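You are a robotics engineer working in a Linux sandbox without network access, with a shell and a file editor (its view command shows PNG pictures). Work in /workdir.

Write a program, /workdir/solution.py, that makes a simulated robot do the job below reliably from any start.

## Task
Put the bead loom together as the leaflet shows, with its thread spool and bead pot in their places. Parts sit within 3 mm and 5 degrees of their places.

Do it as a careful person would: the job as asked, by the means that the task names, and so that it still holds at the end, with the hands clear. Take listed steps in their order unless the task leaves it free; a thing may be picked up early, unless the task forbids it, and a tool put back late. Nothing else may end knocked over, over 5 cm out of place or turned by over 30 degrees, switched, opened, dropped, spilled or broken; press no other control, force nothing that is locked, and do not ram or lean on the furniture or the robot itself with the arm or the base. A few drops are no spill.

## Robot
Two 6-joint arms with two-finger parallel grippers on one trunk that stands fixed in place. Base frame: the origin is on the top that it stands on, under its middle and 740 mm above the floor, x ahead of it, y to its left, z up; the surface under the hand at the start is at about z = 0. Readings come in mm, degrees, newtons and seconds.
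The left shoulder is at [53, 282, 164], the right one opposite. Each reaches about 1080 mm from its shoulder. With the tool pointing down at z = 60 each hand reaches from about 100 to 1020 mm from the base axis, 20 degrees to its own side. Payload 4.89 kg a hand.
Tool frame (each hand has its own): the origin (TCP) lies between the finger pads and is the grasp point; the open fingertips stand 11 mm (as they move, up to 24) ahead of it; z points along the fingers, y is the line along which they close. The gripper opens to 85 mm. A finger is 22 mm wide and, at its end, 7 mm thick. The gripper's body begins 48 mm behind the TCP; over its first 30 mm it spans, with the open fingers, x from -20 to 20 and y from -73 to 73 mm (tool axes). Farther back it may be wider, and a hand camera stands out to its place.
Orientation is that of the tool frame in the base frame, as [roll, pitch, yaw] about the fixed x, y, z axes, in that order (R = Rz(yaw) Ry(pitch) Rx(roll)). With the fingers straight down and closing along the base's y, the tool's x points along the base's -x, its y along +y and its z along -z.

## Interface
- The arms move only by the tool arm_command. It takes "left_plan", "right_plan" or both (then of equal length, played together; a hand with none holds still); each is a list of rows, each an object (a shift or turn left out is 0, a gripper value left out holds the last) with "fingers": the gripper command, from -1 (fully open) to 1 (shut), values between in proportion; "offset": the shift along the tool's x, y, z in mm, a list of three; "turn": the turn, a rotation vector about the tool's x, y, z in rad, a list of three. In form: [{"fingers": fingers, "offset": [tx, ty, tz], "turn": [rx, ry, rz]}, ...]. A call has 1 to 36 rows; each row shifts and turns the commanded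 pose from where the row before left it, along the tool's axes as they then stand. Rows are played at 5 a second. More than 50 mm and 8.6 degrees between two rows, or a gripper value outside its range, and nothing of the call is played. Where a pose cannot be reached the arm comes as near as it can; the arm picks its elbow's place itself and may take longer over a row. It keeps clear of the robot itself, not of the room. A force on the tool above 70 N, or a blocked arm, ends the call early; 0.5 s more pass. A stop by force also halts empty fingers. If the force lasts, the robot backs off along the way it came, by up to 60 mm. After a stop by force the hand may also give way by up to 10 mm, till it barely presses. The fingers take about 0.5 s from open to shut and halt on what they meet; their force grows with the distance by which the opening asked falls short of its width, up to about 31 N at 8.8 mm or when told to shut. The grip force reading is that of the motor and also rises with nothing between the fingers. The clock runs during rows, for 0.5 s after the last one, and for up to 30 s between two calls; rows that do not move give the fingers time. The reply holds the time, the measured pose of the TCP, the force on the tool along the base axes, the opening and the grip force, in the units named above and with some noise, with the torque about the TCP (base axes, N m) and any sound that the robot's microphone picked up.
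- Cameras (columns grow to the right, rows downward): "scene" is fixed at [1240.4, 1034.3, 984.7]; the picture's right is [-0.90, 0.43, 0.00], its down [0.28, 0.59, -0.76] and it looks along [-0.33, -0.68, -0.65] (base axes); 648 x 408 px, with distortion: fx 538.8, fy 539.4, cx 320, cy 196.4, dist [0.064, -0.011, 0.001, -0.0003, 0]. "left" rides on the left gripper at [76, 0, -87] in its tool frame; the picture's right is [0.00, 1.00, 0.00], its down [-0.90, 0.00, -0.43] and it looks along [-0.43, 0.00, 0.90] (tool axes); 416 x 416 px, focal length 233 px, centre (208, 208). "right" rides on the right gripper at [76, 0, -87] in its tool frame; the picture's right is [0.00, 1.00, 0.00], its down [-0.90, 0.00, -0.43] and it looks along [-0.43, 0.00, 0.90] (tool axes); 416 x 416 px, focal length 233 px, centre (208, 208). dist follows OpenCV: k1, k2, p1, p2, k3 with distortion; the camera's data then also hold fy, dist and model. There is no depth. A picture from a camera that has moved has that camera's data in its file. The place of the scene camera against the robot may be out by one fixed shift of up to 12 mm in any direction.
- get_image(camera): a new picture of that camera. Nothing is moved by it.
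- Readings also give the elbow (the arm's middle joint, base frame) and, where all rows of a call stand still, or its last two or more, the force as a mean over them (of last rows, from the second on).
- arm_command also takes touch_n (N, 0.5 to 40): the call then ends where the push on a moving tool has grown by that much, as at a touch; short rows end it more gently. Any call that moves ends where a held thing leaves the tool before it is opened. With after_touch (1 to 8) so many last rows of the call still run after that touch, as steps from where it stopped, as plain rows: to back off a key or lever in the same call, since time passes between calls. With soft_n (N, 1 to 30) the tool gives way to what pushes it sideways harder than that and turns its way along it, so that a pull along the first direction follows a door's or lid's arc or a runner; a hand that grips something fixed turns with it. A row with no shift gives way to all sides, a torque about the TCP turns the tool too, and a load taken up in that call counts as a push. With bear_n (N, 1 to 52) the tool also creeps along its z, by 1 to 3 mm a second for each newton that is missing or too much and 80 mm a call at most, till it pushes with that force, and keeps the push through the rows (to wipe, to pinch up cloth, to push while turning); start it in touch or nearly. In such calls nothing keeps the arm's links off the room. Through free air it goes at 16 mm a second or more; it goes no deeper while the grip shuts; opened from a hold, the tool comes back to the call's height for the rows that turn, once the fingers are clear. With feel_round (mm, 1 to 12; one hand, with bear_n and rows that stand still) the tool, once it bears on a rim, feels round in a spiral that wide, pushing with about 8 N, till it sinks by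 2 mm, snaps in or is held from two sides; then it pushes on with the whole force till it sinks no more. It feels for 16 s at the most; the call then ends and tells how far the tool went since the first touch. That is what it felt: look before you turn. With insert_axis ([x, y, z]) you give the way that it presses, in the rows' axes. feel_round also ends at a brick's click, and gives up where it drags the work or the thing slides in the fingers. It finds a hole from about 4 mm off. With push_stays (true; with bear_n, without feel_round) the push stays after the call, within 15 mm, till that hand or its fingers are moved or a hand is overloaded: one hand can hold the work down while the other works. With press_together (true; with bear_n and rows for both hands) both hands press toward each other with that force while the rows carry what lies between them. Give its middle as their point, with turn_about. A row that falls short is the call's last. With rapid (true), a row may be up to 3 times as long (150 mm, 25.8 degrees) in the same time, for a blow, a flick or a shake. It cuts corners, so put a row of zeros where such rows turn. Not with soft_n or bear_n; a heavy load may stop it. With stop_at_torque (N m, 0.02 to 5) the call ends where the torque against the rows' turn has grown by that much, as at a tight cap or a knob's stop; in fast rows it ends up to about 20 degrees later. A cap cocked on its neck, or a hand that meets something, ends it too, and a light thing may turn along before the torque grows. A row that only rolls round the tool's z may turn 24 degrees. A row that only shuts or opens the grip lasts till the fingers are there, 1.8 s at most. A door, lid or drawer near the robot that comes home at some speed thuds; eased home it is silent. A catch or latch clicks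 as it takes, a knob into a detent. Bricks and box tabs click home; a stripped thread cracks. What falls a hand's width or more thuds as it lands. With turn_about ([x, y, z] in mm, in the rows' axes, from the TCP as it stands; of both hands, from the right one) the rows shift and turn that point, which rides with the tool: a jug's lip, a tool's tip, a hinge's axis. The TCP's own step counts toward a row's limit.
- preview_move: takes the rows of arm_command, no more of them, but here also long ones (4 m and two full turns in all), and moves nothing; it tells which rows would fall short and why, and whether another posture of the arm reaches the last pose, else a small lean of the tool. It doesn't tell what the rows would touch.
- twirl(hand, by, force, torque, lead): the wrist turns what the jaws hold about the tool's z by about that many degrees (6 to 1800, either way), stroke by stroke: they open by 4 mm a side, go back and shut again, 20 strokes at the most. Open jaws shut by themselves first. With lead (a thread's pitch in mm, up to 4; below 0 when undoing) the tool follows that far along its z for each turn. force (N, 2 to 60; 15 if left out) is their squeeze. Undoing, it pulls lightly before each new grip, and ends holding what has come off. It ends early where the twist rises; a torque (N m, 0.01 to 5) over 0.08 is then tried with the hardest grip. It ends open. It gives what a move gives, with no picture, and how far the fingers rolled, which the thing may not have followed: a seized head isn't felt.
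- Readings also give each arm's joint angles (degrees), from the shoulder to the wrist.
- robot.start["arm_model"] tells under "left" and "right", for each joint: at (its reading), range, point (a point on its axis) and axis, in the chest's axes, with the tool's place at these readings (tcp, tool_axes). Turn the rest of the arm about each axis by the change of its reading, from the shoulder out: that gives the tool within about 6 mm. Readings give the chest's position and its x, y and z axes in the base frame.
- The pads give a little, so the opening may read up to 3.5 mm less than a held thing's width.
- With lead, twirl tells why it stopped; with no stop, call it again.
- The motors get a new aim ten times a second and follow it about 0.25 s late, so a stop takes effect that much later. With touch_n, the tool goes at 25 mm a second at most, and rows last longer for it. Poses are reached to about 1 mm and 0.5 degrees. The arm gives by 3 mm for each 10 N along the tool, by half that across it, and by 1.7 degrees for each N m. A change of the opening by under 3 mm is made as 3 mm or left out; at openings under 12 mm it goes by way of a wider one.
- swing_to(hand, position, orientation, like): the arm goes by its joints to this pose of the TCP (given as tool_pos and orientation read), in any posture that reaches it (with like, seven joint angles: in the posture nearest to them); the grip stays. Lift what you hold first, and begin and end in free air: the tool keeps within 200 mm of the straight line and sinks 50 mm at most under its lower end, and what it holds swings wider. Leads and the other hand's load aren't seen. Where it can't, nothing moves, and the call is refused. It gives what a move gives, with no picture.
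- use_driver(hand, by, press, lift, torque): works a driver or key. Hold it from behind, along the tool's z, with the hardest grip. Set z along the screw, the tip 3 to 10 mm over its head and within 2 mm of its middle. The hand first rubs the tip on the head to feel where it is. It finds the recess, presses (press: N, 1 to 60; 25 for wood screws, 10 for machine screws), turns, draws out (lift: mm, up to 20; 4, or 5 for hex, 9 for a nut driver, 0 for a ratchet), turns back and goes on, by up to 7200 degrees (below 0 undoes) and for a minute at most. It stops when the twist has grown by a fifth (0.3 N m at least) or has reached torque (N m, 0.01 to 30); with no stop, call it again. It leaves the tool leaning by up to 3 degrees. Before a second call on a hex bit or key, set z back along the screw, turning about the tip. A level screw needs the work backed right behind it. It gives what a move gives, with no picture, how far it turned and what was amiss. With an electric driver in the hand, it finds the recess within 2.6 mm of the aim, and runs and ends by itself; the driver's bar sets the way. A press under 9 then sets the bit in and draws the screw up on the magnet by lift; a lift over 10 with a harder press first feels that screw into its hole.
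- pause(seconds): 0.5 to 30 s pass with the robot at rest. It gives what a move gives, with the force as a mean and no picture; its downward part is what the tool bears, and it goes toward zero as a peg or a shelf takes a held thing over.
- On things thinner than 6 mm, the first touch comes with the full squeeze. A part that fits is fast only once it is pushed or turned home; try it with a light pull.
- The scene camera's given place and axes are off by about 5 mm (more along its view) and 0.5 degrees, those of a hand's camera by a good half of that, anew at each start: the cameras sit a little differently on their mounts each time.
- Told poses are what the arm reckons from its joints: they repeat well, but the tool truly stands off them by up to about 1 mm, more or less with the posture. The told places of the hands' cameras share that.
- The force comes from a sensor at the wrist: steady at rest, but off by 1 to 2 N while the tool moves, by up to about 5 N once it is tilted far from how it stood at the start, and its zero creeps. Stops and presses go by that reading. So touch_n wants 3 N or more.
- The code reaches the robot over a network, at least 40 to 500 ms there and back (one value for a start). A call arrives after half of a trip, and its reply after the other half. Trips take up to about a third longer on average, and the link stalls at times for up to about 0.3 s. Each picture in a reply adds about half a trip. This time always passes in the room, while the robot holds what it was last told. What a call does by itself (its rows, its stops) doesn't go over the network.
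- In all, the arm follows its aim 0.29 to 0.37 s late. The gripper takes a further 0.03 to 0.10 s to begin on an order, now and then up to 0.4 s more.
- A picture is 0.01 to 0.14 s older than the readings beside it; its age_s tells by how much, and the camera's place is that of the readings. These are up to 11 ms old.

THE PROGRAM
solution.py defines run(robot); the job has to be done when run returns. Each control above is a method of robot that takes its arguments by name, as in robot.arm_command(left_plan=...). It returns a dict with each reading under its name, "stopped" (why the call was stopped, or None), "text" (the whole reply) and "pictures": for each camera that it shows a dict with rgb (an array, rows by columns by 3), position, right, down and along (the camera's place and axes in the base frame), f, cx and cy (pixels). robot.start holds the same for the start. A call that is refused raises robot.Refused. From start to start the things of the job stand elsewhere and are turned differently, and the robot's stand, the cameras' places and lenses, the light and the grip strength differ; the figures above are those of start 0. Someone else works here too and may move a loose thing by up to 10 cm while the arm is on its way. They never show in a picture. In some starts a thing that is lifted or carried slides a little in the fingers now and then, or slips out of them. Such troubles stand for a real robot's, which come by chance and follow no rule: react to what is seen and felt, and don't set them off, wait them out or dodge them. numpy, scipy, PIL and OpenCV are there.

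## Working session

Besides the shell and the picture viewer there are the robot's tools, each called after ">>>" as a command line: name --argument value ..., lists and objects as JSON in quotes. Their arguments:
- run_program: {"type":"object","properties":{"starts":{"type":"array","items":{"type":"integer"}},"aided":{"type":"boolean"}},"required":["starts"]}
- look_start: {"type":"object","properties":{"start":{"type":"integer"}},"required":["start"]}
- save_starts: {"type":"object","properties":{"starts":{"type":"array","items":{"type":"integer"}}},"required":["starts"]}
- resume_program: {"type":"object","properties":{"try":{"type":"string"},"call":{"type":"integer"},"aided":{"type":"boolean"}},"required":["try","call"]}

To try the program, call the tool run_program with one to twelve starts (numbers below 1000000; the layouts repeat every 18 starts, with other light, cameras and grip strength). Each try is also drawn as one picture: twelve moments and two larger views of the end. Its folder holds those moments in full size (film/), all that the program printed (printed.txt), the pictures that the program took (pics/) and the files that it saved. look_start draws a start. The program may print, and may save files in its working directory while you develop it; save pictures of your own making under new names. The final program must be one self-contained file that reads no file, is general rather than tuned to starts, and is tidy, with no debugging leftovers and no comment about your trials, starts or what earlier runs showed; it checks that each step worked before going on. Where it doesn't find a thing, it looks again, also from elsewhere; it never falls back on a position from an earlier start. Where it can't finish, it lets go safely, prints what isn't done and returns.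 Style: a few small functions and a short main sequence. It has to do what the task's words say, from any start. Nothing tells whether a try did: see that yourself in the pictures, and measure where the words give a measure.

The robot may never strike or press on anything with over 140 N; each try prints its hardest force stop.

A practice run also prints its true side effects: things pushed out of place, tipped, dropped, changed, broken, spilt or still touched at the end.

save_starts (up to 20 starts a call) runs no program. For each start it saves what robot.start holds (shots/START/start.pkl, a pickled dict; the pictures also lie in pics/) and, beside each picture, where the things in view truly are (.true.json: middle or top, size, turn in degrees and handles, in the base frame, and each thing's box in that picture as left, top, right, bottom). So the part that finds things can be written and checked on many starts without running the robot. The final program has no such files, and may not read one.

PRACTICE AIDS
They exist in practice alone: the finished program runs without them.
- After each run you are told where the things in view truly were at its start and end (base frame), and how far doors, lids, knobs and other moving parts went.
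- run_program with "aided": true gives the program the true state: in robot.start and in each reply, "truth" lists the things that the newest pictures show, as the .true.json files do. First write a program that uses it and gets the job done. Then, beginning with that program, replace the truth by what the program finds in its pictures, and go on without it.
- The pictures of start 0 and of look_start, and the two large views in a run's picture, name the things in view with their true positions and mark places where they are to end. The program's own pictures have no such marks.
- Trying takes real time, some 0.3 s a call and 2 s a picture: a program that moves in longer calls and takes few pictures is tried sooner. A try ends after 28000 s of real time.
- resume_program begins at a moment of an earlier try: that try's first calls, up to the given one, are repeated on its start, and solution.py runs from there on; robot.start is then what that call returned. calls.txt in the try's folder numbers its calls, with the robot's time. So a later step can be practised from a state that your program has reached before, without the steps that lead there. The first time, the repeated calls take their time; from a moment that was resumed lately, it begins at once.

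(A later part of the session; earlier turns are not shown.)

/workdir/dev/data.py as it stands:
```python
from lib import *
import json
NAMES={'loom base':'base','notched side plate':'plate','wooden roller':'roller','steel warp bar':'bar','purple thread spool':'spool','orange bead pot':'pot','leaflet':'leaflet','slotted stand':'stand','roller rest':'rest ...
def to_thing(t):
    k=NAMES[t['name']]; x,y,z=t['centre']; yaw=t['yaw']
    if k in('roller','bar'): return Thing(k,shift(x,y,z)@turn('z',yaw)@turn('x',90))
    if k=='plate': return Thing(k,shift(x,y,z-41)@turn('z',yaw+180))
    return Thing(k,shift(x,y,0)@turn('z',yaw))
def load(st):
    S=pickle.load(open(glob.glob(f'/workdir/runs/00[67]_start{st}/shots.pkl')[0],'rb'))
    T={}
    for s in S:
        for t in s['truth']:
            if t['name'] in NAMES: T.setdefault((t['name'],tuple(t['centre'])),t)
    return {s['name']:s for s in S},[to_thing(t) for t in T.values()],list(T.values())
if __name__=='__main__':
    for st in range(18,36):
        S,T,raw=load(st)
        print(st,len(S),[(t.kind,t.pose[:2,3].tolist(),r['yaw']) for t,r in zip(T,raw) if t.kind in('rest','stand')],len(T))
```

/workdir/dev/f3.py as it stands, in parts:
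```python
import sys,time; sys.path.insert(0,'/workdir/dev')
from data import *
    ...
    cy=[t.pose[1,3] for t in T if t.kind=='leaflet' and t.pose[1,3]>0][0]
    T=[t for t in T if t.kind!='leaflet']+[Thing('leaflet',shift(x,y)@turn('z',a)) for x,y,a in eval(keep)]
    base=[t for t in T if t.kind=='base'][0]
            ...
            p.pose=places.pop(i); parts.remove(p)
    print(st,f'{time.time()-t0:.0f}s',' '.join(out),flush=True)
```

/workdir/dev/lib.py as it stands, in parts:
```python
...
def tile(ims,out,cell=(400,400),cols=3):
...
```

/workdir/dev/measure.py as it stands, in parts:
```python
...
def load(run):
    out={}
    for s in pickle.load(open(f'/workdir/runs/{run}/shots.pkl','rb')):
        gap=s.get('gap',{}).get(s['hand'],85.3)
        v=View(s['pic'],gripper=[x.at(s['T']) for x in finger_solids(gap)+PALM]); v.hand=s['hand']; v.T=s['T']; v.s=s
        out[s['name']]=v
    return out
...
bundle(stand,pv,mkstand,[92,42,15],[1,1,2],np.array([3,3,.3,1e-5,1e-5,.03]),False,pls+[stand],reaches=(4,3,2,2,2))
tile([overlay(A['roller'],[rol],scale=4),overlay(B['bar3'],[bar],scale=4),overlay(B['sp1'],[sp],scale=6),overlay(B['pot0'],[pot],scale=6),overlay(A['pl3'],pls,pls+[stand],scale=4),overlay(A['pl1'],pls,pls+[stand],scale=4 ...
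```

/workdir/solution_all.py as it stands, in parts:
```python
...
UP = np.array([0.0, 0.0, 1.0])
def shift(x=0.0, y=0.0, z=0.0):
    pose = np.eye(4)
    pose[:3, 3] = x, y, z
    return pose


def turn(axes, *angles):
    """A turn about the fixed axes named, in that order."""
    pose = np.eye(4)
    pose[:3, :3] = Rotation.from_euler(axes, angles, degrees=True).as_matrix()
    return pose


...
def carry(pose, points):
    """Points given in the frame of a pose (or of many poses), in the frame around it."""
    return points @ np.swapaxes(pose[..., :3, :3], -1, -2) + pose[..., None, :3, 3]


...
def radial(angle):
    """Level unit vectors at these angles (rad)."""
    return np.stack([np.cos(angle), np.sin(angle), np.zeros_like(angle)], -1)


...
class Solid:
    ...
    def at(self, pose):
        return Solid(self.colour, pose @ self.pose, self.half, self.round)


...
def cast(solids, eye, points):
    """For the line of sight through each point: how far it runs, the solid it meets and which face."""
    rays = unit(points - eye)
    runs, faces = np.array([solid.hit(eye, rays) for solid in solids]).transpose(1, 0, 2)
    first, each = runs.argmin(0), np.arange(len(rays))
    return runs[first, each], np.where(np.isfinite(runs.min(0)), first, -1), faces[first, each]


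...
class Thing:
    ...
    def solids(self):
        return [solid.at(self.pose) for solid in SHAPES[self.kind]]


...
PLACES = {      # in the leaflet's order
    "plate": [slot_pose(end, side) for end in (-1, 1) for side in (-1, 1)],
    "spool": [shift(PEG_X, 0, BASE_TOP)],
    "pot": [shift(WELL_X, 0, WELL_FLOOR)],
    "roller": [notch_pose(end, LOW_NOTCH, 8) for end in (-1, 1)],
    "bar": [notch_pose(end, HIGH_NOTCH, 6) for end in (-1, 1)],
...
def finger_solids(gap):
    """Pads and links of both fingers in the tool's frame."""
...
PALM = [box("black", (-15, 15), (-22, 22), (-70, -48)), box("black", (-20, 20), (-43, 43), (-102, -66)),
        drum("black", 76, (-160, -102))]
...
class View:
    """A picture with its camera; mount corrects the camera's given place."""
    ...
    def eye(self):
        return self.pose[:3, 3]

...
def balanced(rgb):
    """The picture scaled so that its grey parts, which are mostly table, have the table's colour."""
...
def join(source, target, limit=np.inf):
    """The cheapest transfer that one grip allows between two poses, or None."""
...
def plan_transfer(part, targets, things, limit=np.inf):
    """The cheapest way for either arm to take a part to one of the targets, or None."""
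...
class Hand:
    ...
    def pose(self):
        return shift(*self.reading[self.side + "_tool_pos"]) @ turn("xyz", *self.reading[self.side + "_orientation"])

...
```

```bash
cd /workdir; for s in 36 37 38 39 41 42; do echo "--- $s"; grep -E "^(====|MOVED|SETBACK|lost|NONE|height|held|leaflet)" runs/011_start$s/log.txt | sed -e 's/array//g' | awk '/^====/{printf "\n%s %s %.1f ", $2,$3,$4; next} /^height (True|False)/{printf "h%s%.1f ", substr($2,1,1),$3; next} /^height/{printf "fr%s ", $0; next} /^held/{printf "%s ", substr($0,5,45); next} {printf "%s | ", substr($0,1,130)}' | sed -e 's/  */ /g' -e 's/height//g'; echo; done
```

```text
--- 36
leaflet off [0. 0. 0. 0. 0. 0.] | leaflet down 0.69743269432999 2.8 | leaflet off [0. 0. 0. 0. 0. 0.] | leaflet down 1.2974326943299843 2.8 | 
plate right 0.3 [(([-0.84, -0.76, 0.42]), 0)] hT-0.2 
plate right 0.3 [(([-0.18, -0.91, 0.17]), 0)] hT9.6 fr [-1.98 1.2 -1.93] MOVED base [-1. -1. 0.] | 
plate right 0.4 [(([-0.09, 0.32, 0.05]), 0)] hT10.6 fr [-0.22 -1.46 -1.27] 
plate right 2.3 [(([ 0.34, -0.48, -0.03]), 0)] hT10.5 fr [-0.62 -0.67 0.13] 
spool right 2.0 [] hT26.8 fr [-8.86 -5.38 -0.27] MOVED base [-8. -6. 0.] | 
pot right 0.0 [] hT0.8 
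roller left 2.6 [] hF-7.5 
roller left 15.9 [(([-0.12, 0.33, 0.54]), 51)] hT2.9 
bar left 3.7 [(([0.16, 0.91, 0.7 ]), 2)] hT1.5 
bar left 4.8 [(([-1.06, 0.54, 0.54]), 13)] hT0.5 leaflet off [1. 2.5 0. 0. 0. 0. ] | leaflet down -0.20256730567001568 2.8 | leaflet off [ 0. 0.5 0. 0. 0. -0. ] | leaflet down -0.502567305670027 2.8 | 
--- 37
leaflet off [0. 0. 0. 0. 0. 0.] | leaflet down 3.2974326943299843 2.8 | leaflet off [-0. 0. 0. 0. 0. -0.] | leaflet down 0.49743269432997295 2.8 | 
plate right 0.3 [(([ 0.31, -0.54, -3.05]), 2)] hT3.9 fr [-5.2 2.18 2.2 ] MOVED base [-3. 0. 0.] | 
plate right 0.3 [(([ 0.46, -0.7 , -0.03]), 1)] hT11.4 fr [-0.84 1.14 0.1 ] 
plate right 0.4 MOVED plate [ 1. -1. 0.] | [(([ 0.63, -1.88, 0.32]), 0)] hT0.3 
plate right 1.2 [(([-0.33, -0.72, 0.23]), 0)] hT-0.2 
spool right 0.0 [] hT30.3 fr [-0.2 1.18 -0. ] 
pot left 0.0 [] hT0.0 
roller left 0.8 [(([-0.64, -0.06, 0.3 ]), 1)] hT0.1 
roller left 8.4 [(([-0.9 , 0.04, -0.31]), 22)] hT0.3 
bar left 2.4 [(([ 0.27, 0.54, -0.6 ]), 3)] hT2.1 
bar left 4.9 [(([0.62, 0.63, 0.51]), 2)] hT0.4 leaflet off [2. 1.5 0. 0. 0. 0. ] | leaflet down 0.6974326943300184 2.8 | leaflet off [-1. -0.5 0. 0. 0. -0. ] | leaflet down 0.19743269432999 2.8 | 
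--- 38
leaflet off [0. 0. 0. 0. 0. 0.] | leaflet down 0.49743269432997295 2.8 | leaflet off [0. 0. 0. 0. 0. 0.] | leaflet down 0.39743269432997863 2.8 | 
plate right 0.3 [(([-0.86, 0.05, 0.5 ]), 0)] hT-0.3 
plate right 1.3 [(([-0.15, 0.46, -0.37]), 1)] hT0.1 
plate right 2.4 [(([0.62, 0.83, 0.37]), 0)] hT10.4 fr [-0.16 -0.53 -0.26] 
plate right 5.1 [(([1.33, 0.3 , 0.78]), 0)] hT10.1 fr [-0.82 0.14 -0.28] 
spool right 0.3 [] hT0.0 
pot left 0.2 [] hT0.0 
roller left 1.3 [(([-0.18, 0.25, 0.1 ]), 2)] hT-0.4 
roller left 9.4 [(([-0.82, 0.15, 0.7 ]), 24)] hT-0.6 
bar left 3.7 [(([-0.32, 0.22, 0.3 ]), 2)] hT0.6 
bar left 6.9 [(([ 0.32, 0.52, -0.65]), 136)] hT0.5 leaflet off [2. 0.5 0. 0. 0. 0. ] | leaflet down 0.2974326943299843 2.8 | leaflet off [ 1. 1.5 0. 0. 0. -0. ] | leaflet down 0.19743269432999 2.8 | 
--- 39
leaflet off [0. 0. 0. 0. 0. 0.] | leaflet down 0.09743269432999568 2.7 | leaflet off [0. 0. 0. 0. 0. 0.] | leaflet down 0.2974326943299843 2.7 | 
plate right 0.3 [(([-0.25, 2.01, 0.05]), 0)] hT9.6 fr [-5.66 3.08 -1.15] MOVED base [-6. 3. 0.] | 
plate right 0.0 [(([-1.07, 1.29, 0.2 ]), 0)] hT10.8 fr [ 1. -0.8 -0.07] 
plate right 0.5 [(([-0.46, -0.12, 0.15]), 0)] hT-0.1 
plate right 3.5 [(([0.39, 0.87, 0.01]), 0)] hT11.4 fr [-0.11 -1.03 0.11] 
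spool right 0.0 [] hT-0.1 
pot left 0.1 [] hT0.1 
roller left 1.3 [] hF-8.4 
roller right 6.2 [(([ 0.81, -0.26, 0.59]), 23)] hT-0.4 
bar left 3.4 [(([1.79, 0.27, 0.5 ]), 2)] hT0.4 
bar left 6.2 [(([ 0.52, -0.16, 0.11]), 28)] hT0.2 leaflet off [ 0. -0.5 0. 0. 0. 0. ] | leaflet down 1.19743269432999 2.7 | leaflet off [ 0. 0.5 0. 0. 0. -0. ] | leaflet down -0.20256730567001568 2.7 | 
--- 41
leaflet off [0. 0. 0. 0. 0. 0.] | leaflet down 0.5974326943299957 2.8 | leaflet off [ 0. 0. 0. 0. 0. -0.] | leaflet down 5.797432694329984 2.8 | 
plate right 0.3 [(([1.46, 0.11, 0.7 ]), 0)] hT12.0 fr [-2.7 -0.41 -0.24] 
plate right 0.6 [(([-0.35, -2.13, -0.13]), 0)] hT9.5 fr [-4.69 1.52 -0.87] MOVED base [-3. 1. 0.] | 
plate right 0.9 [(([ 1.24, -1.23, 0.58]), 1)] hT-0.1 
plate right 4.1 [(([ 0.55, -0.75, 0.49]), 0)] hT-0.3 
spool left 0.0 [] hT-0.1 
pot left 0.0 [] hT0.2 
roller left 1.5 [(([ 0.88, -0.64, 0.08]), 49)] hT0.2 
roller left 4.9 SETBACK the left arm stopped in row 6 (left hand): the held thing left the tool; the commanded pose is now the measured one | MOVED roller [ 15. 15.1 -21.2] | lost at [{'name': 'wooden roller', 'centre': [999.0, 49.0, 12.0], 'size': [23.0, 118.0, 23.0], 'yaw': -136.0, 'tilt': 106, 'foot_t | 
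bar left 3.7 [(([-0.6 , 1.13, -0.2 ]), 2)] hT0.6 
bar left 7.1 [(([0.12, 0.49, 0.28]), 0)] hT0.5 leaflet off [ 1. -0.5 0. 0. 0. 0. ] | 
--- 42
leaflet off [0. 0. 0. 0. 0. 0.] | leaflet down 0.39743269432997863 2.9 | leaflet off [-0. 0. 0. 0. 0. -0.] | leaflet down -0.30256730567001 2.9 | 
plate right 0.3 [(([-0.05, 0.88, -0.5 ]), 0)] hT16.4 fr [-0.54 2.56 15.72] MOVED base [-1. -2. 0.] | 
plate right 0.3 [(([-0.76, 0.32, -0.5 ]), 0)] hT10.4 fr [0.44 0.07 0.22] 
plate right 0.3 [(([-0.39, 0.78, -0.55]), 0)] hT10.8 fr [ 1.03 -1.07 0. ] 
plate right 1.1 [(([-0.26, 0.33, -8.44]), 3)] hT10.0 fr [-2.63 -3.15 8.59] MOVED base [-3. -3. 0.] | 
spool right 0.4 [] hT0.1 
pot left 0.3 [] hT-0.0 
roller right 7.8 [(([-0.63, 0.2 , -0.74]), 22)] hT0.8 NONE roller | 
bar left 3.9 SETBACK the left arm stopped in row 8 (left hand): the held thing left the tool; the commanded pose is now the measured one | MOVED bar [ -0.43 -0.31 -34.3 ] | lost at [{'name': 'steel warp bar', 'centre': [752.0, 262.0, 6.0], 'size': [12.0, 118.0, 12.0], 'yaw': -157.0, 'tilt': 25, 'foot_t | 
bar left 5.9 [(([ 0.04, -0.31, 0.58]), 22)] hT0.3 leaflet off [0. 1.5 0. 0. 0. 0. ] | leaflet down -0.4025673056699759 2.9 | leaflet off [ 1. 0.5 0. 0. 0. -0. ] | leaflet down 3.497432694329973 2.9 | 
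```

View /workdir/runs/011_start41/film.png

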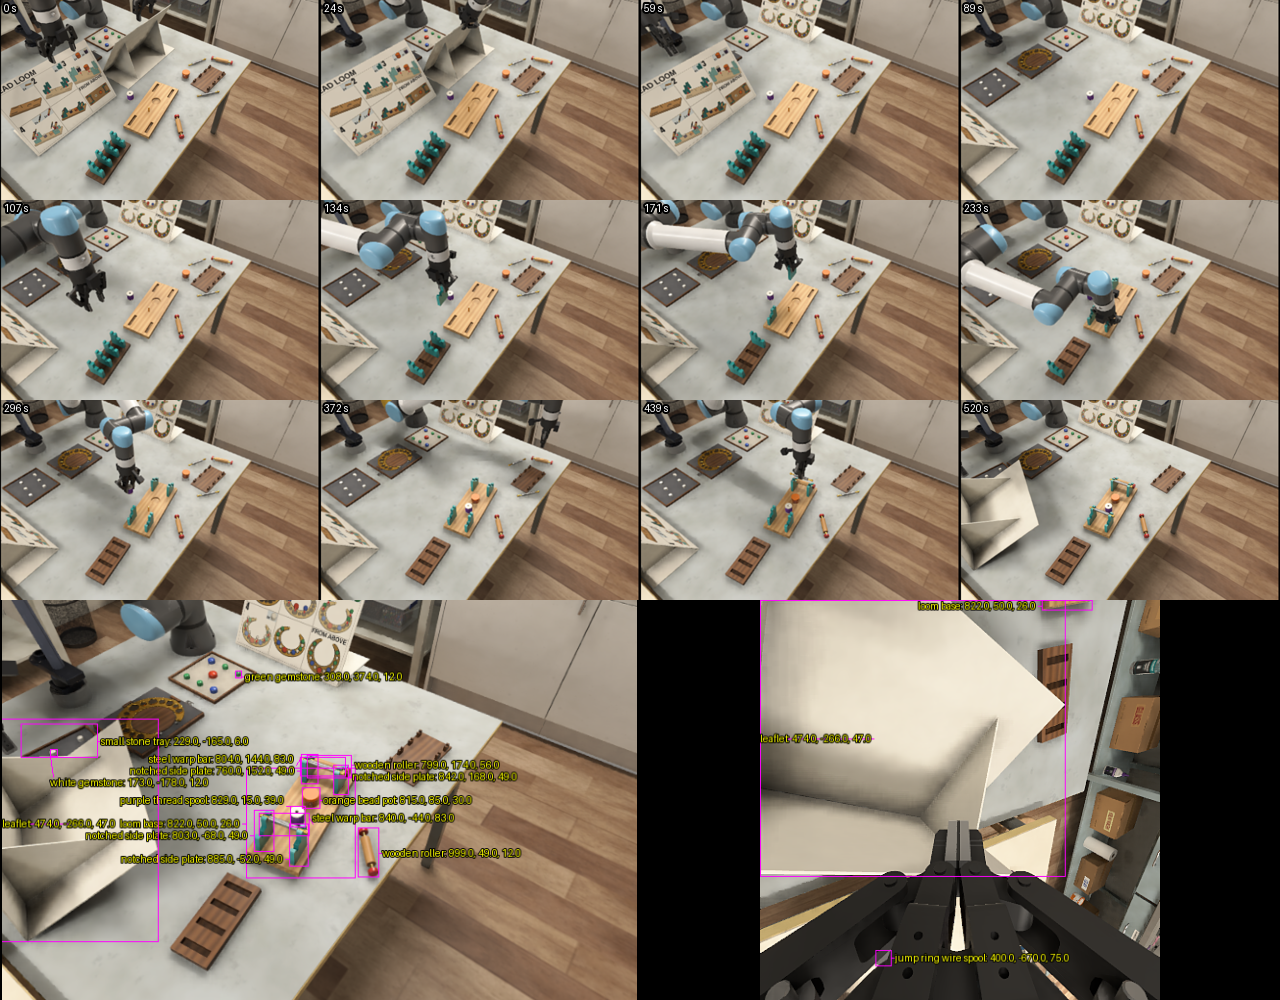

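```bash
cd /workdir && grep -n -A8 "^park right" runs/011_start41/log.txt | cut -c1-150; grep -A8 "^weight" runs/011_start41/log.txt | sed -n '10,16p' | cut -c1-150; tail -9 runs/011_start41/log.txt | cut -c1-150; echo; grep -B7 -A1 SETBACK runs/011_start41/log.txt runs/011_start42/log.txt -h| cut -c1-150; for s in 36 39; do grep -m1 -A9 "==== roller" runs/011_start$s/log.txt | cut -c1-150; done
```

```text
23:park right [ 440.  -442.5    0. ] 48.39304472754445
24-right 55.1 2 {} [ 480.2 -520.2  430.4] 45.2 [1.6, 0.3, -0.3] None
25-right 59.2 17 {} [ 443.1 -196.3  312.7] 45.2 [-0.8, 0.2, 0.4] None
26-leaflet off [ 0.  0.  0.  0.  0. -0.]
27-right 60.5 2 {} [ 451.5 -195.5  301.7] 45.2 [-1.5, 0.3, 0.6] None
28-right 62.8 8 {} [ 485.6 -198.1  240.8] 45.2 [-1.2, 0.2, 0.3] None
29-right 64.3 2 {} [ 485.6 -198.1  240.8] 3.2 [-0.5, 0.4, 0.4] None
30-right 67.0 10 {} [ 486.3 -198.   295.1] 2.8 [-1.1, 0.2, -3.1] None
31-weight [-1.1, 0.2, -2.9] [0.01, -0.02, -0.01]
--
weight [-1.1, 0.2, -2.9] [0.01, -0.02, -0.01]
right 76.0 43 {} [ 474.7 -453.   296.4] 2.8 [0.5, 2.1, -2.1] None
right 78.2 43 {} [ 441.1 -483.3  296.8] 2.8 [1.2, 1.4, -2.7] None
right 83.0 24 {'touch_n': 5} [ 439.3 -483.2  246.5] 2.8 [1.2, 1.1, -1.5] stopped in row 21 (right hand): the force on the tool changed by as much as w
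leaflet down 5.797432694329984 2.8
right 84.3 2 {} [ 439.2 -483.3  246.5] 44.8 [0.8, 1.2, 0.4] None
right 500.9 2 {} [ 428.5 -329.5  429.2] 45.2 [1.3, -0.5, -0.4] None
right 503.5 9 {} [ 440.1 -526.2  315. ] 45.2 [1.7, 1.1, 0.4] None
leaflet off [ 1.  -0.5  0.   0.   0.   0. ]
right 505.4 5 {} [ 438.7 -517.4  301.7] 45.2 [1.5, 0.6, 0.3] None
right 507.7 8 {} [ 438.8 -483.   240. ] 45.2 [1.3, 0.8, 0.9] None
right 509.2 2 {} [ 438.9 -483.1  240.3] 2.8 [1.3, 0.6, 1.0] None
right 511.9 10 {} [ 438.9 -483.4  295.6] 3.2 [1.5, 0.8, -2.9] None
weight [1.8, 1.0, -2.6] [-0.23, 0.17, 0.06]
right 520.3 43 {} [ 439.8 -318.2  296.6] 0.0 [-0.6, 0.0, 0.1] stopped in row 34 (right hand): the held thing left the tool; the commanded pose is now 

left 400.0 5 {} [782.2 175.7 174.7] 36.4 [0.2, -0.2, -1.1] None
left 404.6 19 {} [947.9  47.1 137.1] 36.4 [-0.1, 0.3, 0.5] None
left 406.4 5 {} [956.9  45.   82.9] 36.4 [0.1, 0.7, 1.0] None
left 407.7 2 {} [961.5  41.9  69.2] 36.4 [-0.3, 0.2, 0.4] None
left 410.6 11 {'touch_n': 4} [976.6  36.9  32.4] 36.4 [0.1, 0.5, 0.5] None
left 412.0 2 {} [976.6  36.9  32.4] 22.0 [0.3, 0.4, 0.6] None
left 413.5 10 {} [976.6  36.8  54.6] 0.0 [0.2, 0.4, 0.0] stopped in row 6 (left hand): the held thing left the tool; the commanded pose is now the mea
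SETBACK the left arm stopped in row 6 (left hand): the held thing left the tool; the commanded pose is now the measured one
left 414.8 2 {} [976.6  36.8  54.6] 36.0 [0.2, 0.4, -0.4] None
--
right 481.0 15 {} [ 430.  -330.   429.6] 29.1 [0.2, -0.4, 0.7] None
left 482.5 2 {} [430.3 329.9 429.4] 26.4 [-0.2, 0.1, 0.1] None
left 486.4 15 {} [751.7 262.5  81.2] 26.4 [0.0, 1.0, 0.7] None
left 488.1 2 {} [752.4 261.5  67.1] 26.4 [0.2, 0.3, 0.6] None
left 491.4 12 {'touch_n': 4} [751.9 262.6  26.3] 26.4 [0.0, 0.5, 0.6] None
left 492.9 2 {} [751.9 262.6  26.4] 12.0 [-0.1, 0.4, 0.9] None
left 495.1 10 {} [752.3 262.9  60.7] 0.0 [0.0, -0.7, 0.0] stopped in row 8 (left hand): the held thing left the tool; the commanded pose is now the me
SETBACK the left arm stopped in row 8 (left hand): the held thing left the tool; the commanded pose is now the measured one
left 496.6 2 {} [752.3 262.9  60.9] 25.9 [0.3, -0.4, -0.1] None
==== roller left 2.620338473494646 29 [739. -46.  11.] [840.59  69.83  56.  ] [ 0.  0. -1.] [ 0. -0. -1.]
right 466.6 18 {} [ 429.2 -327.9  432.1] 56.8 [0.4, 0.1, -0.4] None
left 468.2 2 {} [430.5 331.  430. ] 28.8 [0.0, 0.5, 0.0] None
left 472.7 18 {} [739.4 -46.3  83.4] 28.8 [-0.6, 0.4, -0.3] None
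left 475.2 5 {} [739.  -45.7  68.9] 28.8 [-0.1, -0.2, -0.2] None
left 478.5 12 {'touch_n': 4} [739.1 -46.2  28.5] 28.8 [-0.1, -0.3, 0.3] None
left 480.1 2 {} [739.1 -46.1  28.5] 0.0 [0.0, -0.4, 0.4] None
left 483.1 10 {} [738.8 -46.1  67.8] 0.0 [0.4, 0.0, -0.6] None
left 485.9 7 {} [714.4 -34.3 165.7] 0.0 [0.0, 0.6, 0.2] None
left 491.1 21 {} [826.3  74.5 164.8] 0.0 [-0.3, -0.5, -0.2] None
==== roller left 1.274948172121705 36 [747. 311.  11.] [837.  82.  56.] [ 0.  0. -1.] [ 0. -0. -1.]
left 365.1 2 {} [836.6  -7.8 105.6] 36.5 [0.3, 0.0, -0.4] None
left 366.9 5 {} [822.8  -2.  159.1] 36.7 [0.9, 0.4, -0.1] None
left 374.8 39 {} [741.6 303.6 124.9] 36.7 [-0.1, -0.2, -0.1] None
left 376.1 39 {} [734.9 310.8 123. ] 36.7 [0.6, 0.1, 0.2] None
left 377.3 2 {} [747.4 311.5  82.5] 36.7 [-0.2, -0.2, 0.2] None
left 378.5 2 {} [746.9 311.   68.7] 36.5 [0.5, 0.3, 0.1] None
left 381.6 12 {'touch_n': 4} [747.2 311.   28.5] 36.5 [0.0, 0.4, 0.1] None
left 382.9 2 {} [747.2 311.   28.4] 0.0 [0.0, 0.5, 0.0] None
left 385.7 10 {} [747.  310.8  68.1] 0.0 [0.1, 0.1, 0.1] None
```

```bash
cd /workdir && cat > dev/pics.py <<'E'
import sys; sys.path.insert(0,'/workdir/dev')
from lib import *
# usage: pics.py out cols cell run:name[:k] ...
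ims=[]
for a in sys.argv[4:]:
    run,name,*k=a.split(':')
    S=pickle.load(open(glob.glob(f'/workdir/runs/*{run}/shots.pkl')[-1],'rb'))
    m=[s for s in S if s['name']==name]
    for s in (m if not k else [m[int(k[0])]]):
        im=np.ascontiguousarray(s['pic']['rgb'][:,:,::-1]); cv2.putText(im,a,(3,14),0,.5,(0,255,255),1); ims.append(im)
c=int(sys.argv[3]); tile(ims,'/workdir/v/'+sys.argv[1]+'.png',(c,c),int(sys.argv[2]))
E
python3 dev/pics.py a 4 300 start36:preroller:0 start36:liftedroller:0 start39:preroller:0 start39:liftedroller:0 start41:preroller:1 start42:prebar:0 start41:preleaflet:1 start41:preleaflet:2
```

```text
(no output)
```

View /workdir/v/a.png

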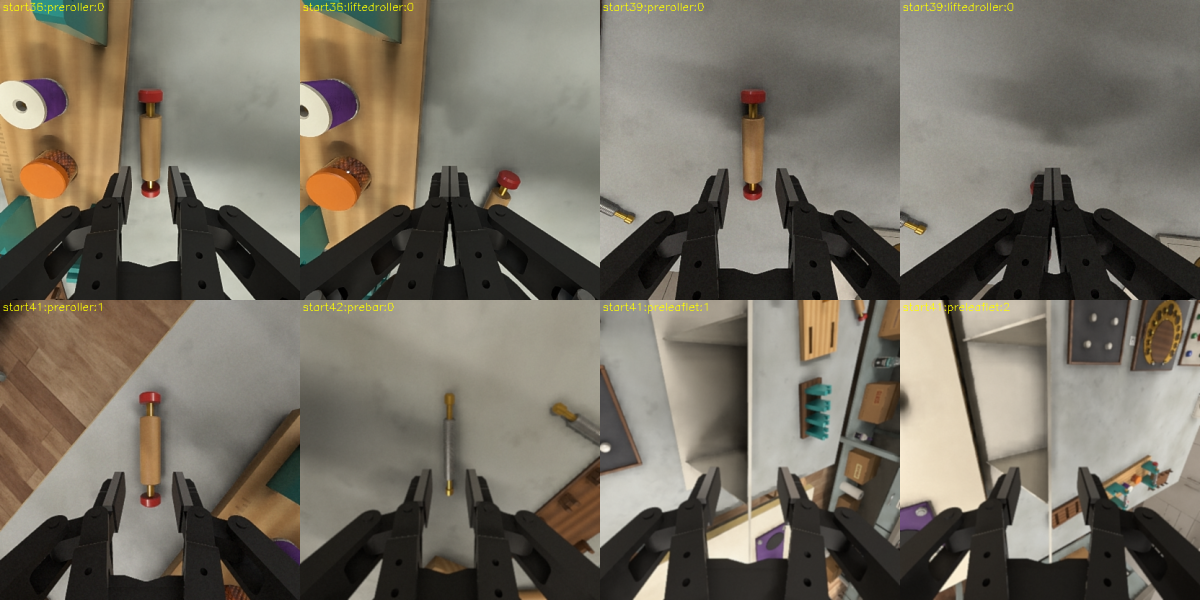

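```bash
cd /workdir
python3 - <<'E'
s=open('dev/f3.py').read()
s=s.replace("    T=[t for t in T if t.kind!='leaflet']+","    lm=[t.pose for t in T if t.kind=='leaflet' and t.pose[1,3]<0][0]; home=(lm[0,3],lm[1,3],np.degrees(np.arctan2(lm[1,0],lm[0,0]))); cpark=({135:440}.get(int(cy),380),cy+320,0); chome=(554,cy,-90)\n    T=[t for t in T if t.kind!='leaflet']+")
s=s.replace("print(st,f'{time.time()-t0:.0f}s'","print(st%18,int(cy)")
open('dev/f3.py','w').write(s)
E
export OMP_NUM_THREADS=1
(python3 dev/f3.py "[cpark,home]" $(seq 18 35) > /tmp/v1.txt &
python3 dev/f3.py "[cpark,(478,home[1],90)]" $(seq 18 35) > /tmp/v2.txt; wait)
(python3 dev/f3.py "[cpark]" $(seq 18 35) > /tmp/v3.txt &
python3 dev/f3.py "[cpark,(478,cy-612,90)]" $(seq 18 35) > /tmp/v4.txt; wait)
for i in 1 2 3 4; do echo V$i; sed -e 's/bar[lr][0-9]*([0-9,]*)//g' -e 's/rol[lr][0-9]*([0-9,]*)//g' /tmp/v$i.txt | awk 'NF>2'; done
```

```text
V1
0 185 plal5(30,30E) spool:NONE-(999,-105)>+(842,-85) roller:NONE+(971,188)>+(841,-175)
2 235 plar5(20,20E) plar5(20,20) plate:NONE+(814,-274)>+(902,126)  
3 185 plate:NONE+(980,-391)>+(885,65) roller:NONE+(997,-39)>+(843,-173) 
4 235 plar3(10,10E) plate:NONE+(906,-297)>+(917,97) spool:NONE-(1023,-231)>+(875,21)
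5 285 plar3(10,10E) plal10(40,40E)  
6 135 plate:NONE+(800,-309)>+(897,25)  roller:NONE-(979,-69)>+(858,47)
7 135 plar4(30,30) 
8 285 plal6(40,40) plate:NONE+(879,-200)>+(1005,-78) 
9 235 plate:NONE+(831,-224)>+(878,129) 
10 185 plar8(40,40) plate:NONE+(907,-307)>+(992,19)  
11 135 spor5(30,30)   bar:NONE-(858,210)>+(833,-184)
12 285 plate:NONE+(928,-236)>+(856,179)
13 235 plal5(40,40) 
14 285 plal5(40,40) plate:NONE+(916,-178)>+(757,164) spool:NONE+(992,-375)>+(883,76)
15 135 plar4(30,30) 
17 235 plal4(20,20E) plal6(30,30E) plate:NONE+(820,-299)>-(966,-107) spool:NONE+(833,-430)>+(924,41)  
V2
0 185 plal5(30,30E) spool:NONE-(999,-105)>+(842,-85) 
2 235 plar4(20,20E) plate:NONE+(814,-274)>+(902,126)  
3 185 plar8(40,40) roller:NONE+(997,-39)>+(843,-173) 
4 235 plar3(10,10E) plate:NONE+(906,-297)>+(917,97) spool:NONE-(1023,-231)>+(875,21)
5 285 plar3(10,10E) plal5(30,30E)  
6 135  roller:NONE-(979,-69)>+(858,47)
8 285 plal4(40,40) plar8(40,40) 
9 235 plate:NONE+(831,-224)>+(878,129) 
10 185 plar5(30,30) plate:NONE+(907,-307)>+(992,19)  
11 135 spor4(30,30)   bar:NONE-(858,210)>+(833,-184)
12 285 plate:NONE+(928,-236)>+(856,179)
14 285 plal5(40,40) plate:NONE+(916,-178)>+(757,164)
17 235 plal4(20,20E) plar5(30,30E) plal6(30,30E) spor4(30,30)  
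V3
2 235 plar5(30,30E)  
4 235 plar5(30,30E)
5 285 plar5(30,30E)  
8 285 plal4(40,40) 
9 235 plar4(40,40) 
10 185 plar3(30,30)  
12 285 plar4(40,40)
14 285 plate:NONE+(909,-133)>+(757,164)
17 235 plar4(20,20E) plal4(20,20E) plal6(30,30E)  
V4
0 185 plal5(30,30E) spool:NONE-(999,-105)>+(842,-85) 
2 235 plar4(20,20E) plate:NONE+(814,-274)>+(902,126)  
3 185 plar8(40,40) roller:NONE+(997,-39)>+(843,-173) 
4 235 plar3(10,10E) plate:NONE+(906,-297)>+(917,97) spool:NONE-(1023,-231)>+(875,21)
5 285 plar3(10,10E) plal5(30,30E)  
6 135  roller:NONE-(979,-69)>+(858,47)
8 285 plal4(40,40) plar8(40,40) 
9 235 plate:NONE+(831,-224)>+(878,129) 
10 185 plar5(30,30) plate:NONE+(907,-307)>+(992,19)  
11 135 spor4(30,30)   
12 285 plate:NONE+(928,-236)>+(856,179)
14 285 plal5(40,40) plate:NONE+(916,-178)>+(757,164)
17 235 plal4(20,20E) plar5(30,30E) plal6(30,30E) spor4(30,30)  
```

```bash
cd /workdir && cat > dev/f4.py <<'E'
import sys,time; sys.path.insert(0,'/workdir/dev')
from data import *
def tilt(T): return np.degrees(np.arccos(-T[2,2]))
keep=sys.argv[1]
for st in map(int,sys.argv[2:]):
    S,T,raw=load(st)
    cy=[t.pose[1,3] for t in T if t.kind=='leaflet' and t.pose[1,3]>0][0]
    cpark=({135:440}.get(int(cy),380),cy+320,0)
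    T=[t for t in T if t.kind!='leaflet']
    arr=[[Thing('leaflet',shift(x,y)@turn('z',a)) for x,y,a in A] for A in eval(keep)]
    base=[t for t in T if t.kind=='base'][0]
    out=[]
    for kind,places in PLACES.items():
        parts=[t for t in T if t.kind==kind]; places=[base.pose@p for p in places]
        while places:
            res=[]
            for A in arr:
                best=None
                for p in parts:
                    tr=plan_transfer(p,places,T+A,best[0].cost if best else np.inf)
                    if tr: best=(tr,p)
                res.append(best)
            out.append(kind[:2]+':'+'/'.join(f'{b[0].side[0]}{b[0].cost:.0f}' if b else '--' for b in res))
            res=[b for b in res if b]
            if not res:
                out[-1]+='!!!'
                for p,pl in zip(parts,places): p.pose=pl
                break
            tr,p=min(res,key=lambda b:b[0].cost)
            i=np.argmin([np.linalg.norm(q[:3,3]-tr.target[:3,3]) for q in places])
            p.pose=places.pop(i); parts.remove(p)
    print(st%18,int(cy),' '.join(out),flush=True)
E
export OMP_NUM_THREADS=1
A="[[cpark,(480,cy,90)],[cpark,(480,cy-612,90)]]"
(python3 dev/f4.py "$A" $(seq 18 26) > /tmp/v1.txt &
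python3 dev/f4.py "$A" $(seq 27 35) > /tmp/v2.txt; wait); cat /tmp/v1.txt /tmp/v2.txt
```

```text
0 185 pl:r0/r0 pl:r0/r0 pl:r0/r1 pl:r2/l5 sp:r2/-- po:r0/l0 ro:l1/l1 ro:--/l17 ba:l4/l4 ba:l6/l5
1 185 pl:r0/r0 pl:r0/r0 pl:r0/r1 pl:r1/l2 sp:r0/r0 po:l0/l0 ro:l1/l1 ro:--/l8 ba:l3/l2 ba:l9/l5
2 235 pl:r0/r0 pl:r1/r3 pl:r2/r4 pl:r5/-- sp:r0/r0 po:l0/l0 ro:l1/l1 ro:--/l9 ba:l4/l4 ba:l7/l7
3 185 pl:r0/r0 pl:r0/r0 pl:r1/r1 pl:r2/r7 sp:r0/r0 po:l0/l0 ro:l1/l1 ro:r6/-- ba:l4/l3 ba:l9/l7
4 235 pl:r0/r0 pl:r1/r2 pl:r2/r3 pl:r5/-- sp:r1/-- po:r0/l1 ro:l1/l1 ro:r5/l3 ba:l4/l4 ba:l6/l5
5 285 pl:r0/r0 pl:r1/r1 pl:r2/r3 pl:r5/l5 sp:l0/l0 po:l0/l0 ro:l2/l2 ro:--/l5 ba:l4/l4 ba:l12/l7
6 135 pl:r0/r0 pl:r0/r0 pl:r0/r0 pl:r1/r3 sp:r0/r0 po:l0/l0 ro:r8/l9 ro:r16/l12 ba:l4/l4 ba:l9/l6
7 135 pl:r0/r0 pl:r0/r0 pl:r0/r0 pl:r1/r3 sp:r0/r0 po:r0/r0 ro:l1/l1 ro:--/l6 ba:l4/l3 ba:l6/l5
8 285 pl:r0/r0 pl:r0/r0 pl:r3/l4 pl:r5/l4 sp:r1/r2 po:l1/l0 ro:l1/l1 ro:--/l5 ba:l4/l4 ba:--/l6
9 235 pl:r0/r0 pl:r1/r1 pl:r1/r1 pl:r4/-- sp:r0/r0 po:r2/l2 ro:l3/l1 ro:r14/l6 ba:l4/l4 ba:l4/l4
10 185 pl:r0/r0 pl:r0/r0 pl:r3/r6 pl:r3/-- sp:r1/l1 po:r0/r0 ro:l2/l1 ro:l7/l3 ba:l3/l3 ba:--/l8
11 135 pl:r0/r0 pl:r0/r0 pl:r0/r0 pl:r0/r1 sp:r1/r3 po:l0/l0 ro:l1/l1 ro:r14/l7 ba:--/l9 ba:--/r18
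12 285 pl:r0/r0 pl:r0/r0 pl:r1/r1 pl:r4/-- sp:r0/r0 po:l0/l0 ro:l1/l1 ro:l8/l3 ba:l4/l4 ba:l4/l4
13 235 pl:r0/r0 pl:r0/r0 pl:r1/r1 pl:r1/r3 sp:r0/r2 po:r1/l1 ro:l1/l1 ro:--/l7 ba:l4/l4 ba:r6/l6
14 285 pl:r0/r0 pl:r3/l3 pl:r3/l5 pl:--/--!!! sp:r1/r3 po:l0/l0 ro:l2/l1 ro:l4/l2 ba:l4/l4 ba:l6/l4
15 135 pl:r0/r0 pl:r0/r0 pl:r1/r1 pl:r1/r2 sp:r0/r0 po:r0/l0 ro:l3/l3 ro:l8/l5 ba:l4/l4 ba:l6/l6
16 235 pl:r0/r0 pl:r0/r0 pl:r0/r1 pl:r1/l1 sp:r1/l3 po:l6/l1 ro:l1/l1 ro:l2/l2 ba:l4/l4 ba:l4/l4
17 235 pl:r1/r1 pl:r4/l4 pl:r4/l4 pl:--/l6 sp:r1/r5 po:r1/l1 ro:l2/l2 ro:r4/l4 ba:l5/l4 ba:l10/l9
```

```bash
cd /workdir
python3 dev/pics.py a 4 330 start36:firstleft start36:firstright start36:stripleft start36:stripright start41:firstleft start41:firstright start41:stripleft start41:stripright start42:firstleft start42:firstright start42:ov1left start42:ov0right; python3 - <<'E'
import pickle,glob
for f in sorted(glob.glob('/workdir/runs/0*/shots.pkl'))[-12:]:
    S=pickle.load(open(f,'rb'))
    d={s['hand']:s['pic'] for s in S}
    print(f[14:26],[(h,p['rgb'].shape[:2],round(p['f'],1),p['cx'],p['cy'],'dist' in p) for h,p in d.items() if h!='scene'])
E
```

```text
007_start31/ [('left', (416, 416), 232.6, 208.0, 208.0, False), ('right', (416, 416), 232.6, 208.0, 208.0, False)]
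007_start32/ [('left', (416, 416), 232.6, 208.0, 208.0, False), ('right', (416, 416), 232.6, 208.0, 208.0, False)]
007_start33/ [('left', (416, 416), 232.6, 208.0, 208.0, False), ('right', (416, 416), 232.6, 208.0, 208.0, False)]
007_start34/ [('left', (416, 416), 232.6, 208.0, 208.0, False), ('right', (416, 416), 232.6, 208.0, 208.0, False)]
007_start35/ [('left', (416, 416), 232.6, 208.0, 208.0, False), ('right', (416, 416), 232.6, 208.0, 208.0, False)]
010_start4/s [('left', (416, 416), 232.6, 208.0, 208.0, False), ('right', (416, 416), 232.6, 208.0, 208.0, False)]
011_start36/ [('left', (416, 416), 232.6, 208.0, 208.0, False), ('right', (416, 416), 232.6, 208.0, 208.0, False)]
011_start37/ [('left', (416, 416), 232.6, 208.0, 208.0, False), ('right', (416, 416), 232.6, 208.0, 208.0, False)]
011_start38/ [('left', (416, 416), 232.6, 208.0, 208.0, False), ('right', (416, 416), 232.6, 208.0, 208.0, False)]
011_start39/ [('left', (416, 416), 232.6, 208.0, 208.0, False), ('right', (416, 416), 232.6, 208.0, 208.0, False)]
011_start41/ [('left', (416, 416), 232.6, 208.0, 208.0, False), ('right', (416, 416), 232.6, 208.0, 208.0, False)]
011_start42/ [('left', (416, 416), 232.6, 208.0, 208.0, False), ('right', (416, 416), 232.6, 208.0, 208.0, False)]
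```

View /workdir/v/a.png

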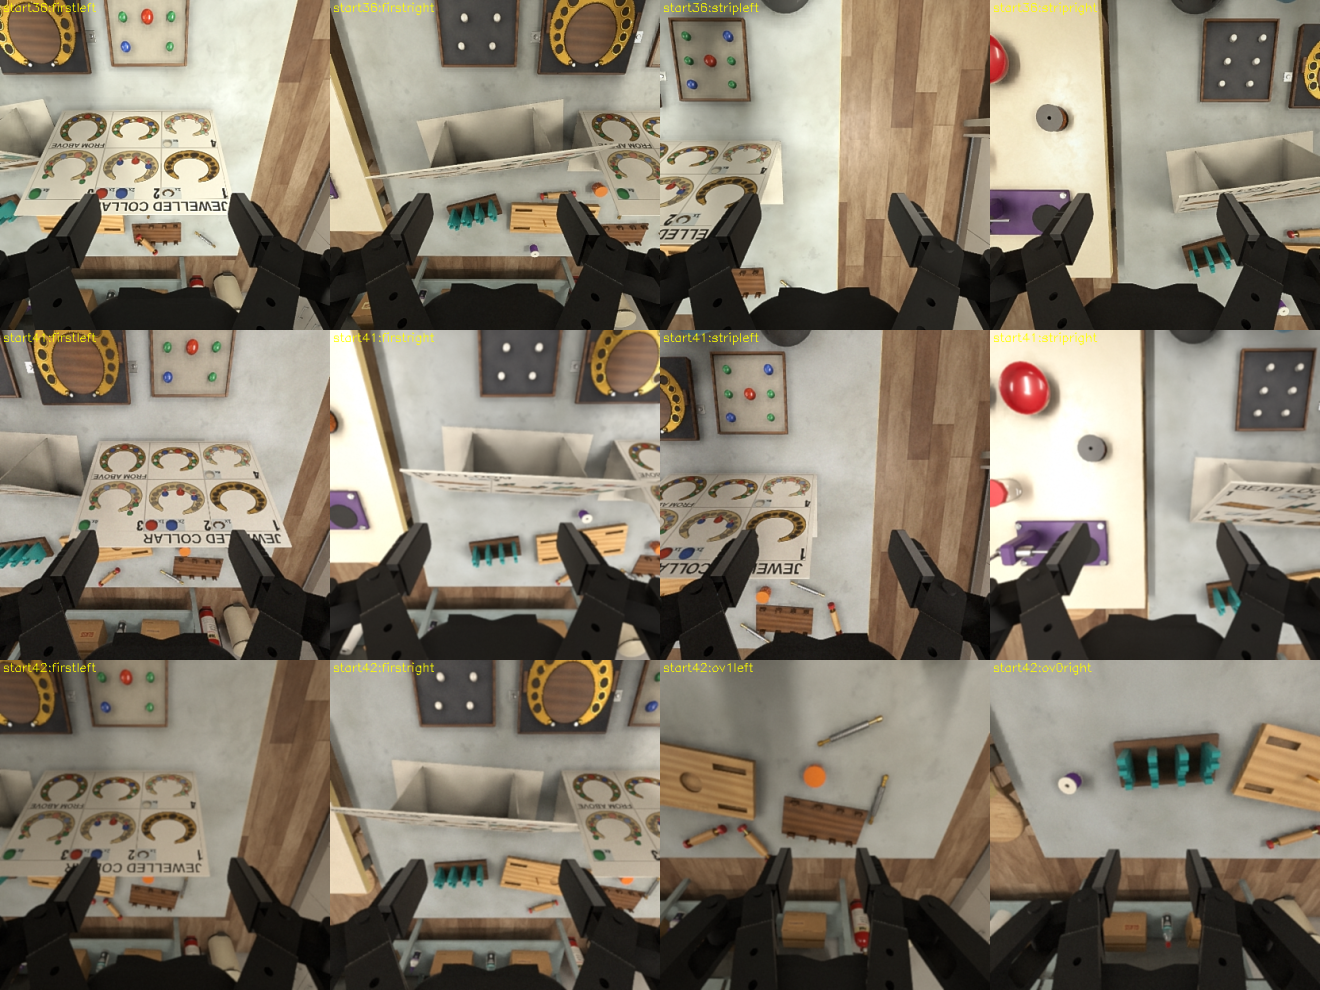

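```bash
cd /workdir && cat > dev/c1.py <<'E'
import sys; sys.path.insert(0,'/workdir/dev')
from data import *
from scipy import ndimage as ni
np.set_printoptions(precision=2,suppress=True,linewidth=170)
D={}
def corners(s): 
    if s.round:
        a=np.linspace(0,2*np.pi,16,endpoint=False); r=radial(a)*s.half[0]
        return carry(s.pose,np.vstack([r+s.half*UP,r-s.half*UP]))
    return carry(s.pose,np.array(list(product((-1,1),repeat=3)))*s.half)
runs=sorted(glob.glob('/workdir/runs/00[67]_*/shots.pkl')+glob.glob('/workdir/runs/011_*/shots.pkl'))
rng=np.random.default_rng(0)
for f in runs:
    S=[s for s in pickle.load(open(f,'rb')) if s['hand']!='scene']
    gains={}
    for h in('left','right'):
        g=[np.median((balanced(s['pic']['rgb'])+1e-3)/(s['pic']['rgb']+1e-3),axis=(0,1)) for s in S if s['hand']==h and not s['name'].startswith(('near','rim','lifted','above','after','pre'))]
        gains[h]=np.median(g,0); 
        if '011' in f: print(f[14:26],h,gains[h],np.std(g,0),np.std(np.log(g)-np.log(g)[:,1:2],0))
    for s in S[::(3 if '011' in f else 1)]:
        if s['name'].startswith(('lifted','above','near','rim','lost')): continue
        v=View(s['pic']); rgb=s['pic']['rgb']*gains[s['hand']]
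        T=[to_thing(t) for t in s['truth'] if t['name'] in NAMES]
        sol=[(t.kind,x) for t in T for x in t.solids()]+[('hand',x.at(s['T'])) for x in finger_solids(s.get('gap') or 85)+PALM]
        u,w=np.meshgrid(np.arange(0,416,2),np.arange(0,416,2))
        rays=np.stack([(u-207.5)/232.6,(w-207.5)/232.6,np.ones(u.shape)],-1).reshape(-1,3)@v.pose[:3,:3].T
        run,met,face=cast([x for _,x in sol],v.eye,v.eye+rays)
        names=np.array([(k[:2]+'_' if x.colour in('white','wood','brass') else '')+x.colour for k,x in sol]+['table'])[met].reshape(u.shape)
        g=v.eye+rays*(-v.eye[2]/np.minimum(rays[:,2],-1e-3))[:,None]
        names[((g[:,0]<400)|(g[:,0]>1050)|(g[:,1]>500)|(g[:,1]<-530)).reshape(u.shape)&(names=='table')]='off'
        for n in set(names.ravel()):
            m=ni.binary_erosion(names==n,iterations=2 if n not in('ba_brass','ro_brass','steel','red') else 1)
            p=rgb[::2,::2][m]
            if len(p): D.setdefault(n,[]).append(p[rng.integers(len(p),size=min(len(p),150))])
D={k:np.vstack(v) for k,v in D.items()}
pickle.dump(D,open('/tmp/col.pkl','wb'))
for k,p in sorted(D.items()):
    L=np.log(p+8); F=np.c_[L[:,0]-L[:,1],L[:,1]-L[:,2],L.mean(1)-np.log(168)]
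    q=np.percentile(F,[10,50,90],axis=0)
    print(f'{k:9s}',len(p),np.median(p,0).round(),'rg',q[:,0],'gb',q[:,1],'l',q[:,2])
E
export OMP_NUM_THREADS=1; time python3 dev/c1.py
```

```text
011_start36/ left [0.78 0.77 0.84] [0.05 0.05 0.05] [0.01 0.   0.01]
011_start36/ right [0.88 0.88 0.97] [0.04 0.04 0.05] [0. 0. 0.]
011_start37/ left [0.73 0.75 0.78] [0.06 0.07 0.1 ] [0.06 0.   0.06]
011_start37/ right [1.06 1.07 1.13] [0.04 0.05 0.05] [0.01 0.   0.01]
011_start38/ left [0.96 0.96 1.02] [0.03 0.03 0.03] [0.01 0.   0.01]
011_start38/ right [1.02 0.98 1.01] [0.05 0.04 0.05] [0. 0. 0.]
011_start39/ left [1.01 1.02 1.08] [0.05 0.05 0.06] [0. 0. 0.]
011_start39/ right [1.06 1.04 1.08] [0.08 0.08 0.09] [0.   0.   0.01]
011_start41/ left [0.89 0.91 0.96] [0.06 0.06 0.06] [0. 0. 0.]
011_start41/ right [0.87 0.88 0.92] [0.04 0.04 0.04] [0. 0. 0.]
011_start42/ left [1.08 1.11 1.25] [0.05 0.05 0.07] [0.01 0.   0.01]
011_start42/ right [0.95 0.97 1.05] [0.03 0.03 0.03] [0.01 0.   0.01]
ba_brass  8221 [132. 103.  57.] rg [0.02 0.2  0.39] gb [0.05 0.54 1.07] l [-1.01 -0.53  0.09]
ba_wood   65415 [189. 148. 103.] rg [0.2  0.23 0.26] gb [0.27 0.34 0.39] l [-0.44 -0.11  0.06]
black     75900 [30. 28. 26.] rg [-0.01  0.05  0.12] gb [-0.    0.05  0.14] l [-1.96 -1.54 -0.5 ]
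glass     5069 [92. 61. 49.] rg [0.16 0.38 0.56] gb [0.05 0.17 0.38] l [-1.16 -0.83 -0.52]
le_white  44080 [156. 150. 142.] rg [0.03 0.04 0.06] gb [0.03 0.05 0.09] l [-0.67 -0.07  0.14]
off       67762 [122. 102.  83.] rg [-0.01  0.17  0.25] gb [-0.01  0.18  0.25] l [-1.23 -0.42  0.1 ]
orange    19947 [216. 122.  55.] rg [0.32 0.55 0.61] gb [0.3  0.66 0.91] l [-0.67 -0.33  0.01]
purple    5805 [70. 40. 94.] rg [0.42 0.5  0.55] gb [-0.83 -0.76 -0.66] l [-1.13 -0.84 -0.62]
red       19851 [132.  49.  46.] rg [0.26 0.89 1.15] gb [-0.    0.05  0.16] l [-1.26 -0.78 -0.29]
ro_brass  3454 [107.  78.  38.] rg [0.07 0.25 0.49] gb [0.09 0.57 1.06] l [-1.42 -0.78 -0.07]
ro_wood   29903 [174. 132.  88.] rg [0.22 0.26 0.29] gb [0.29 0.37 0.42] l [-0.63 -0.22 -0.01]
slot      32521 [100.  75.  52.] rg [0.2  0.26 0.36] gb [0.22 0.32 0.54] l [-1.35 -0.72 -0.32]
sp_white  9858 [215. 207. 199.] rg [0.02 0.04 0.1 ] gb [-0.04  0.04  0.06] l [-0.77  0.25  0.34]
steel     19123 [110. 107. 107.] rg [-0.01  0.01  0.05] gb [-0.03 -0.    0.04] l [-0.74 -0.37  0.18]
table     75900 [159. 159. 160.] rg [-0.01 -0.    0.01] gb [-0.02 -0.    0.02] l [-0.29 -0.    0.14]
teal      36331 [34. 88. 86.] rg [-1.19 -0.86 -0.47] gb [-0.02  0.01  0.04] l [-1.36 -0.85 -0.47]
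walnut    62399 [88. 65. 49.] rg [0.18 0.29 0.35] gb [0.16 0.26 0.34] l [-1.53 -0.82 -0.49]
well      35566 [167. 129.  90.] rg [0.2  0.24 0.29] gb [0.25 0.34 0.4 ] l [-0.62 -0.24 -0.02]
real	3m55.467s
user	3m44.133s
sys	0m7.188s
```

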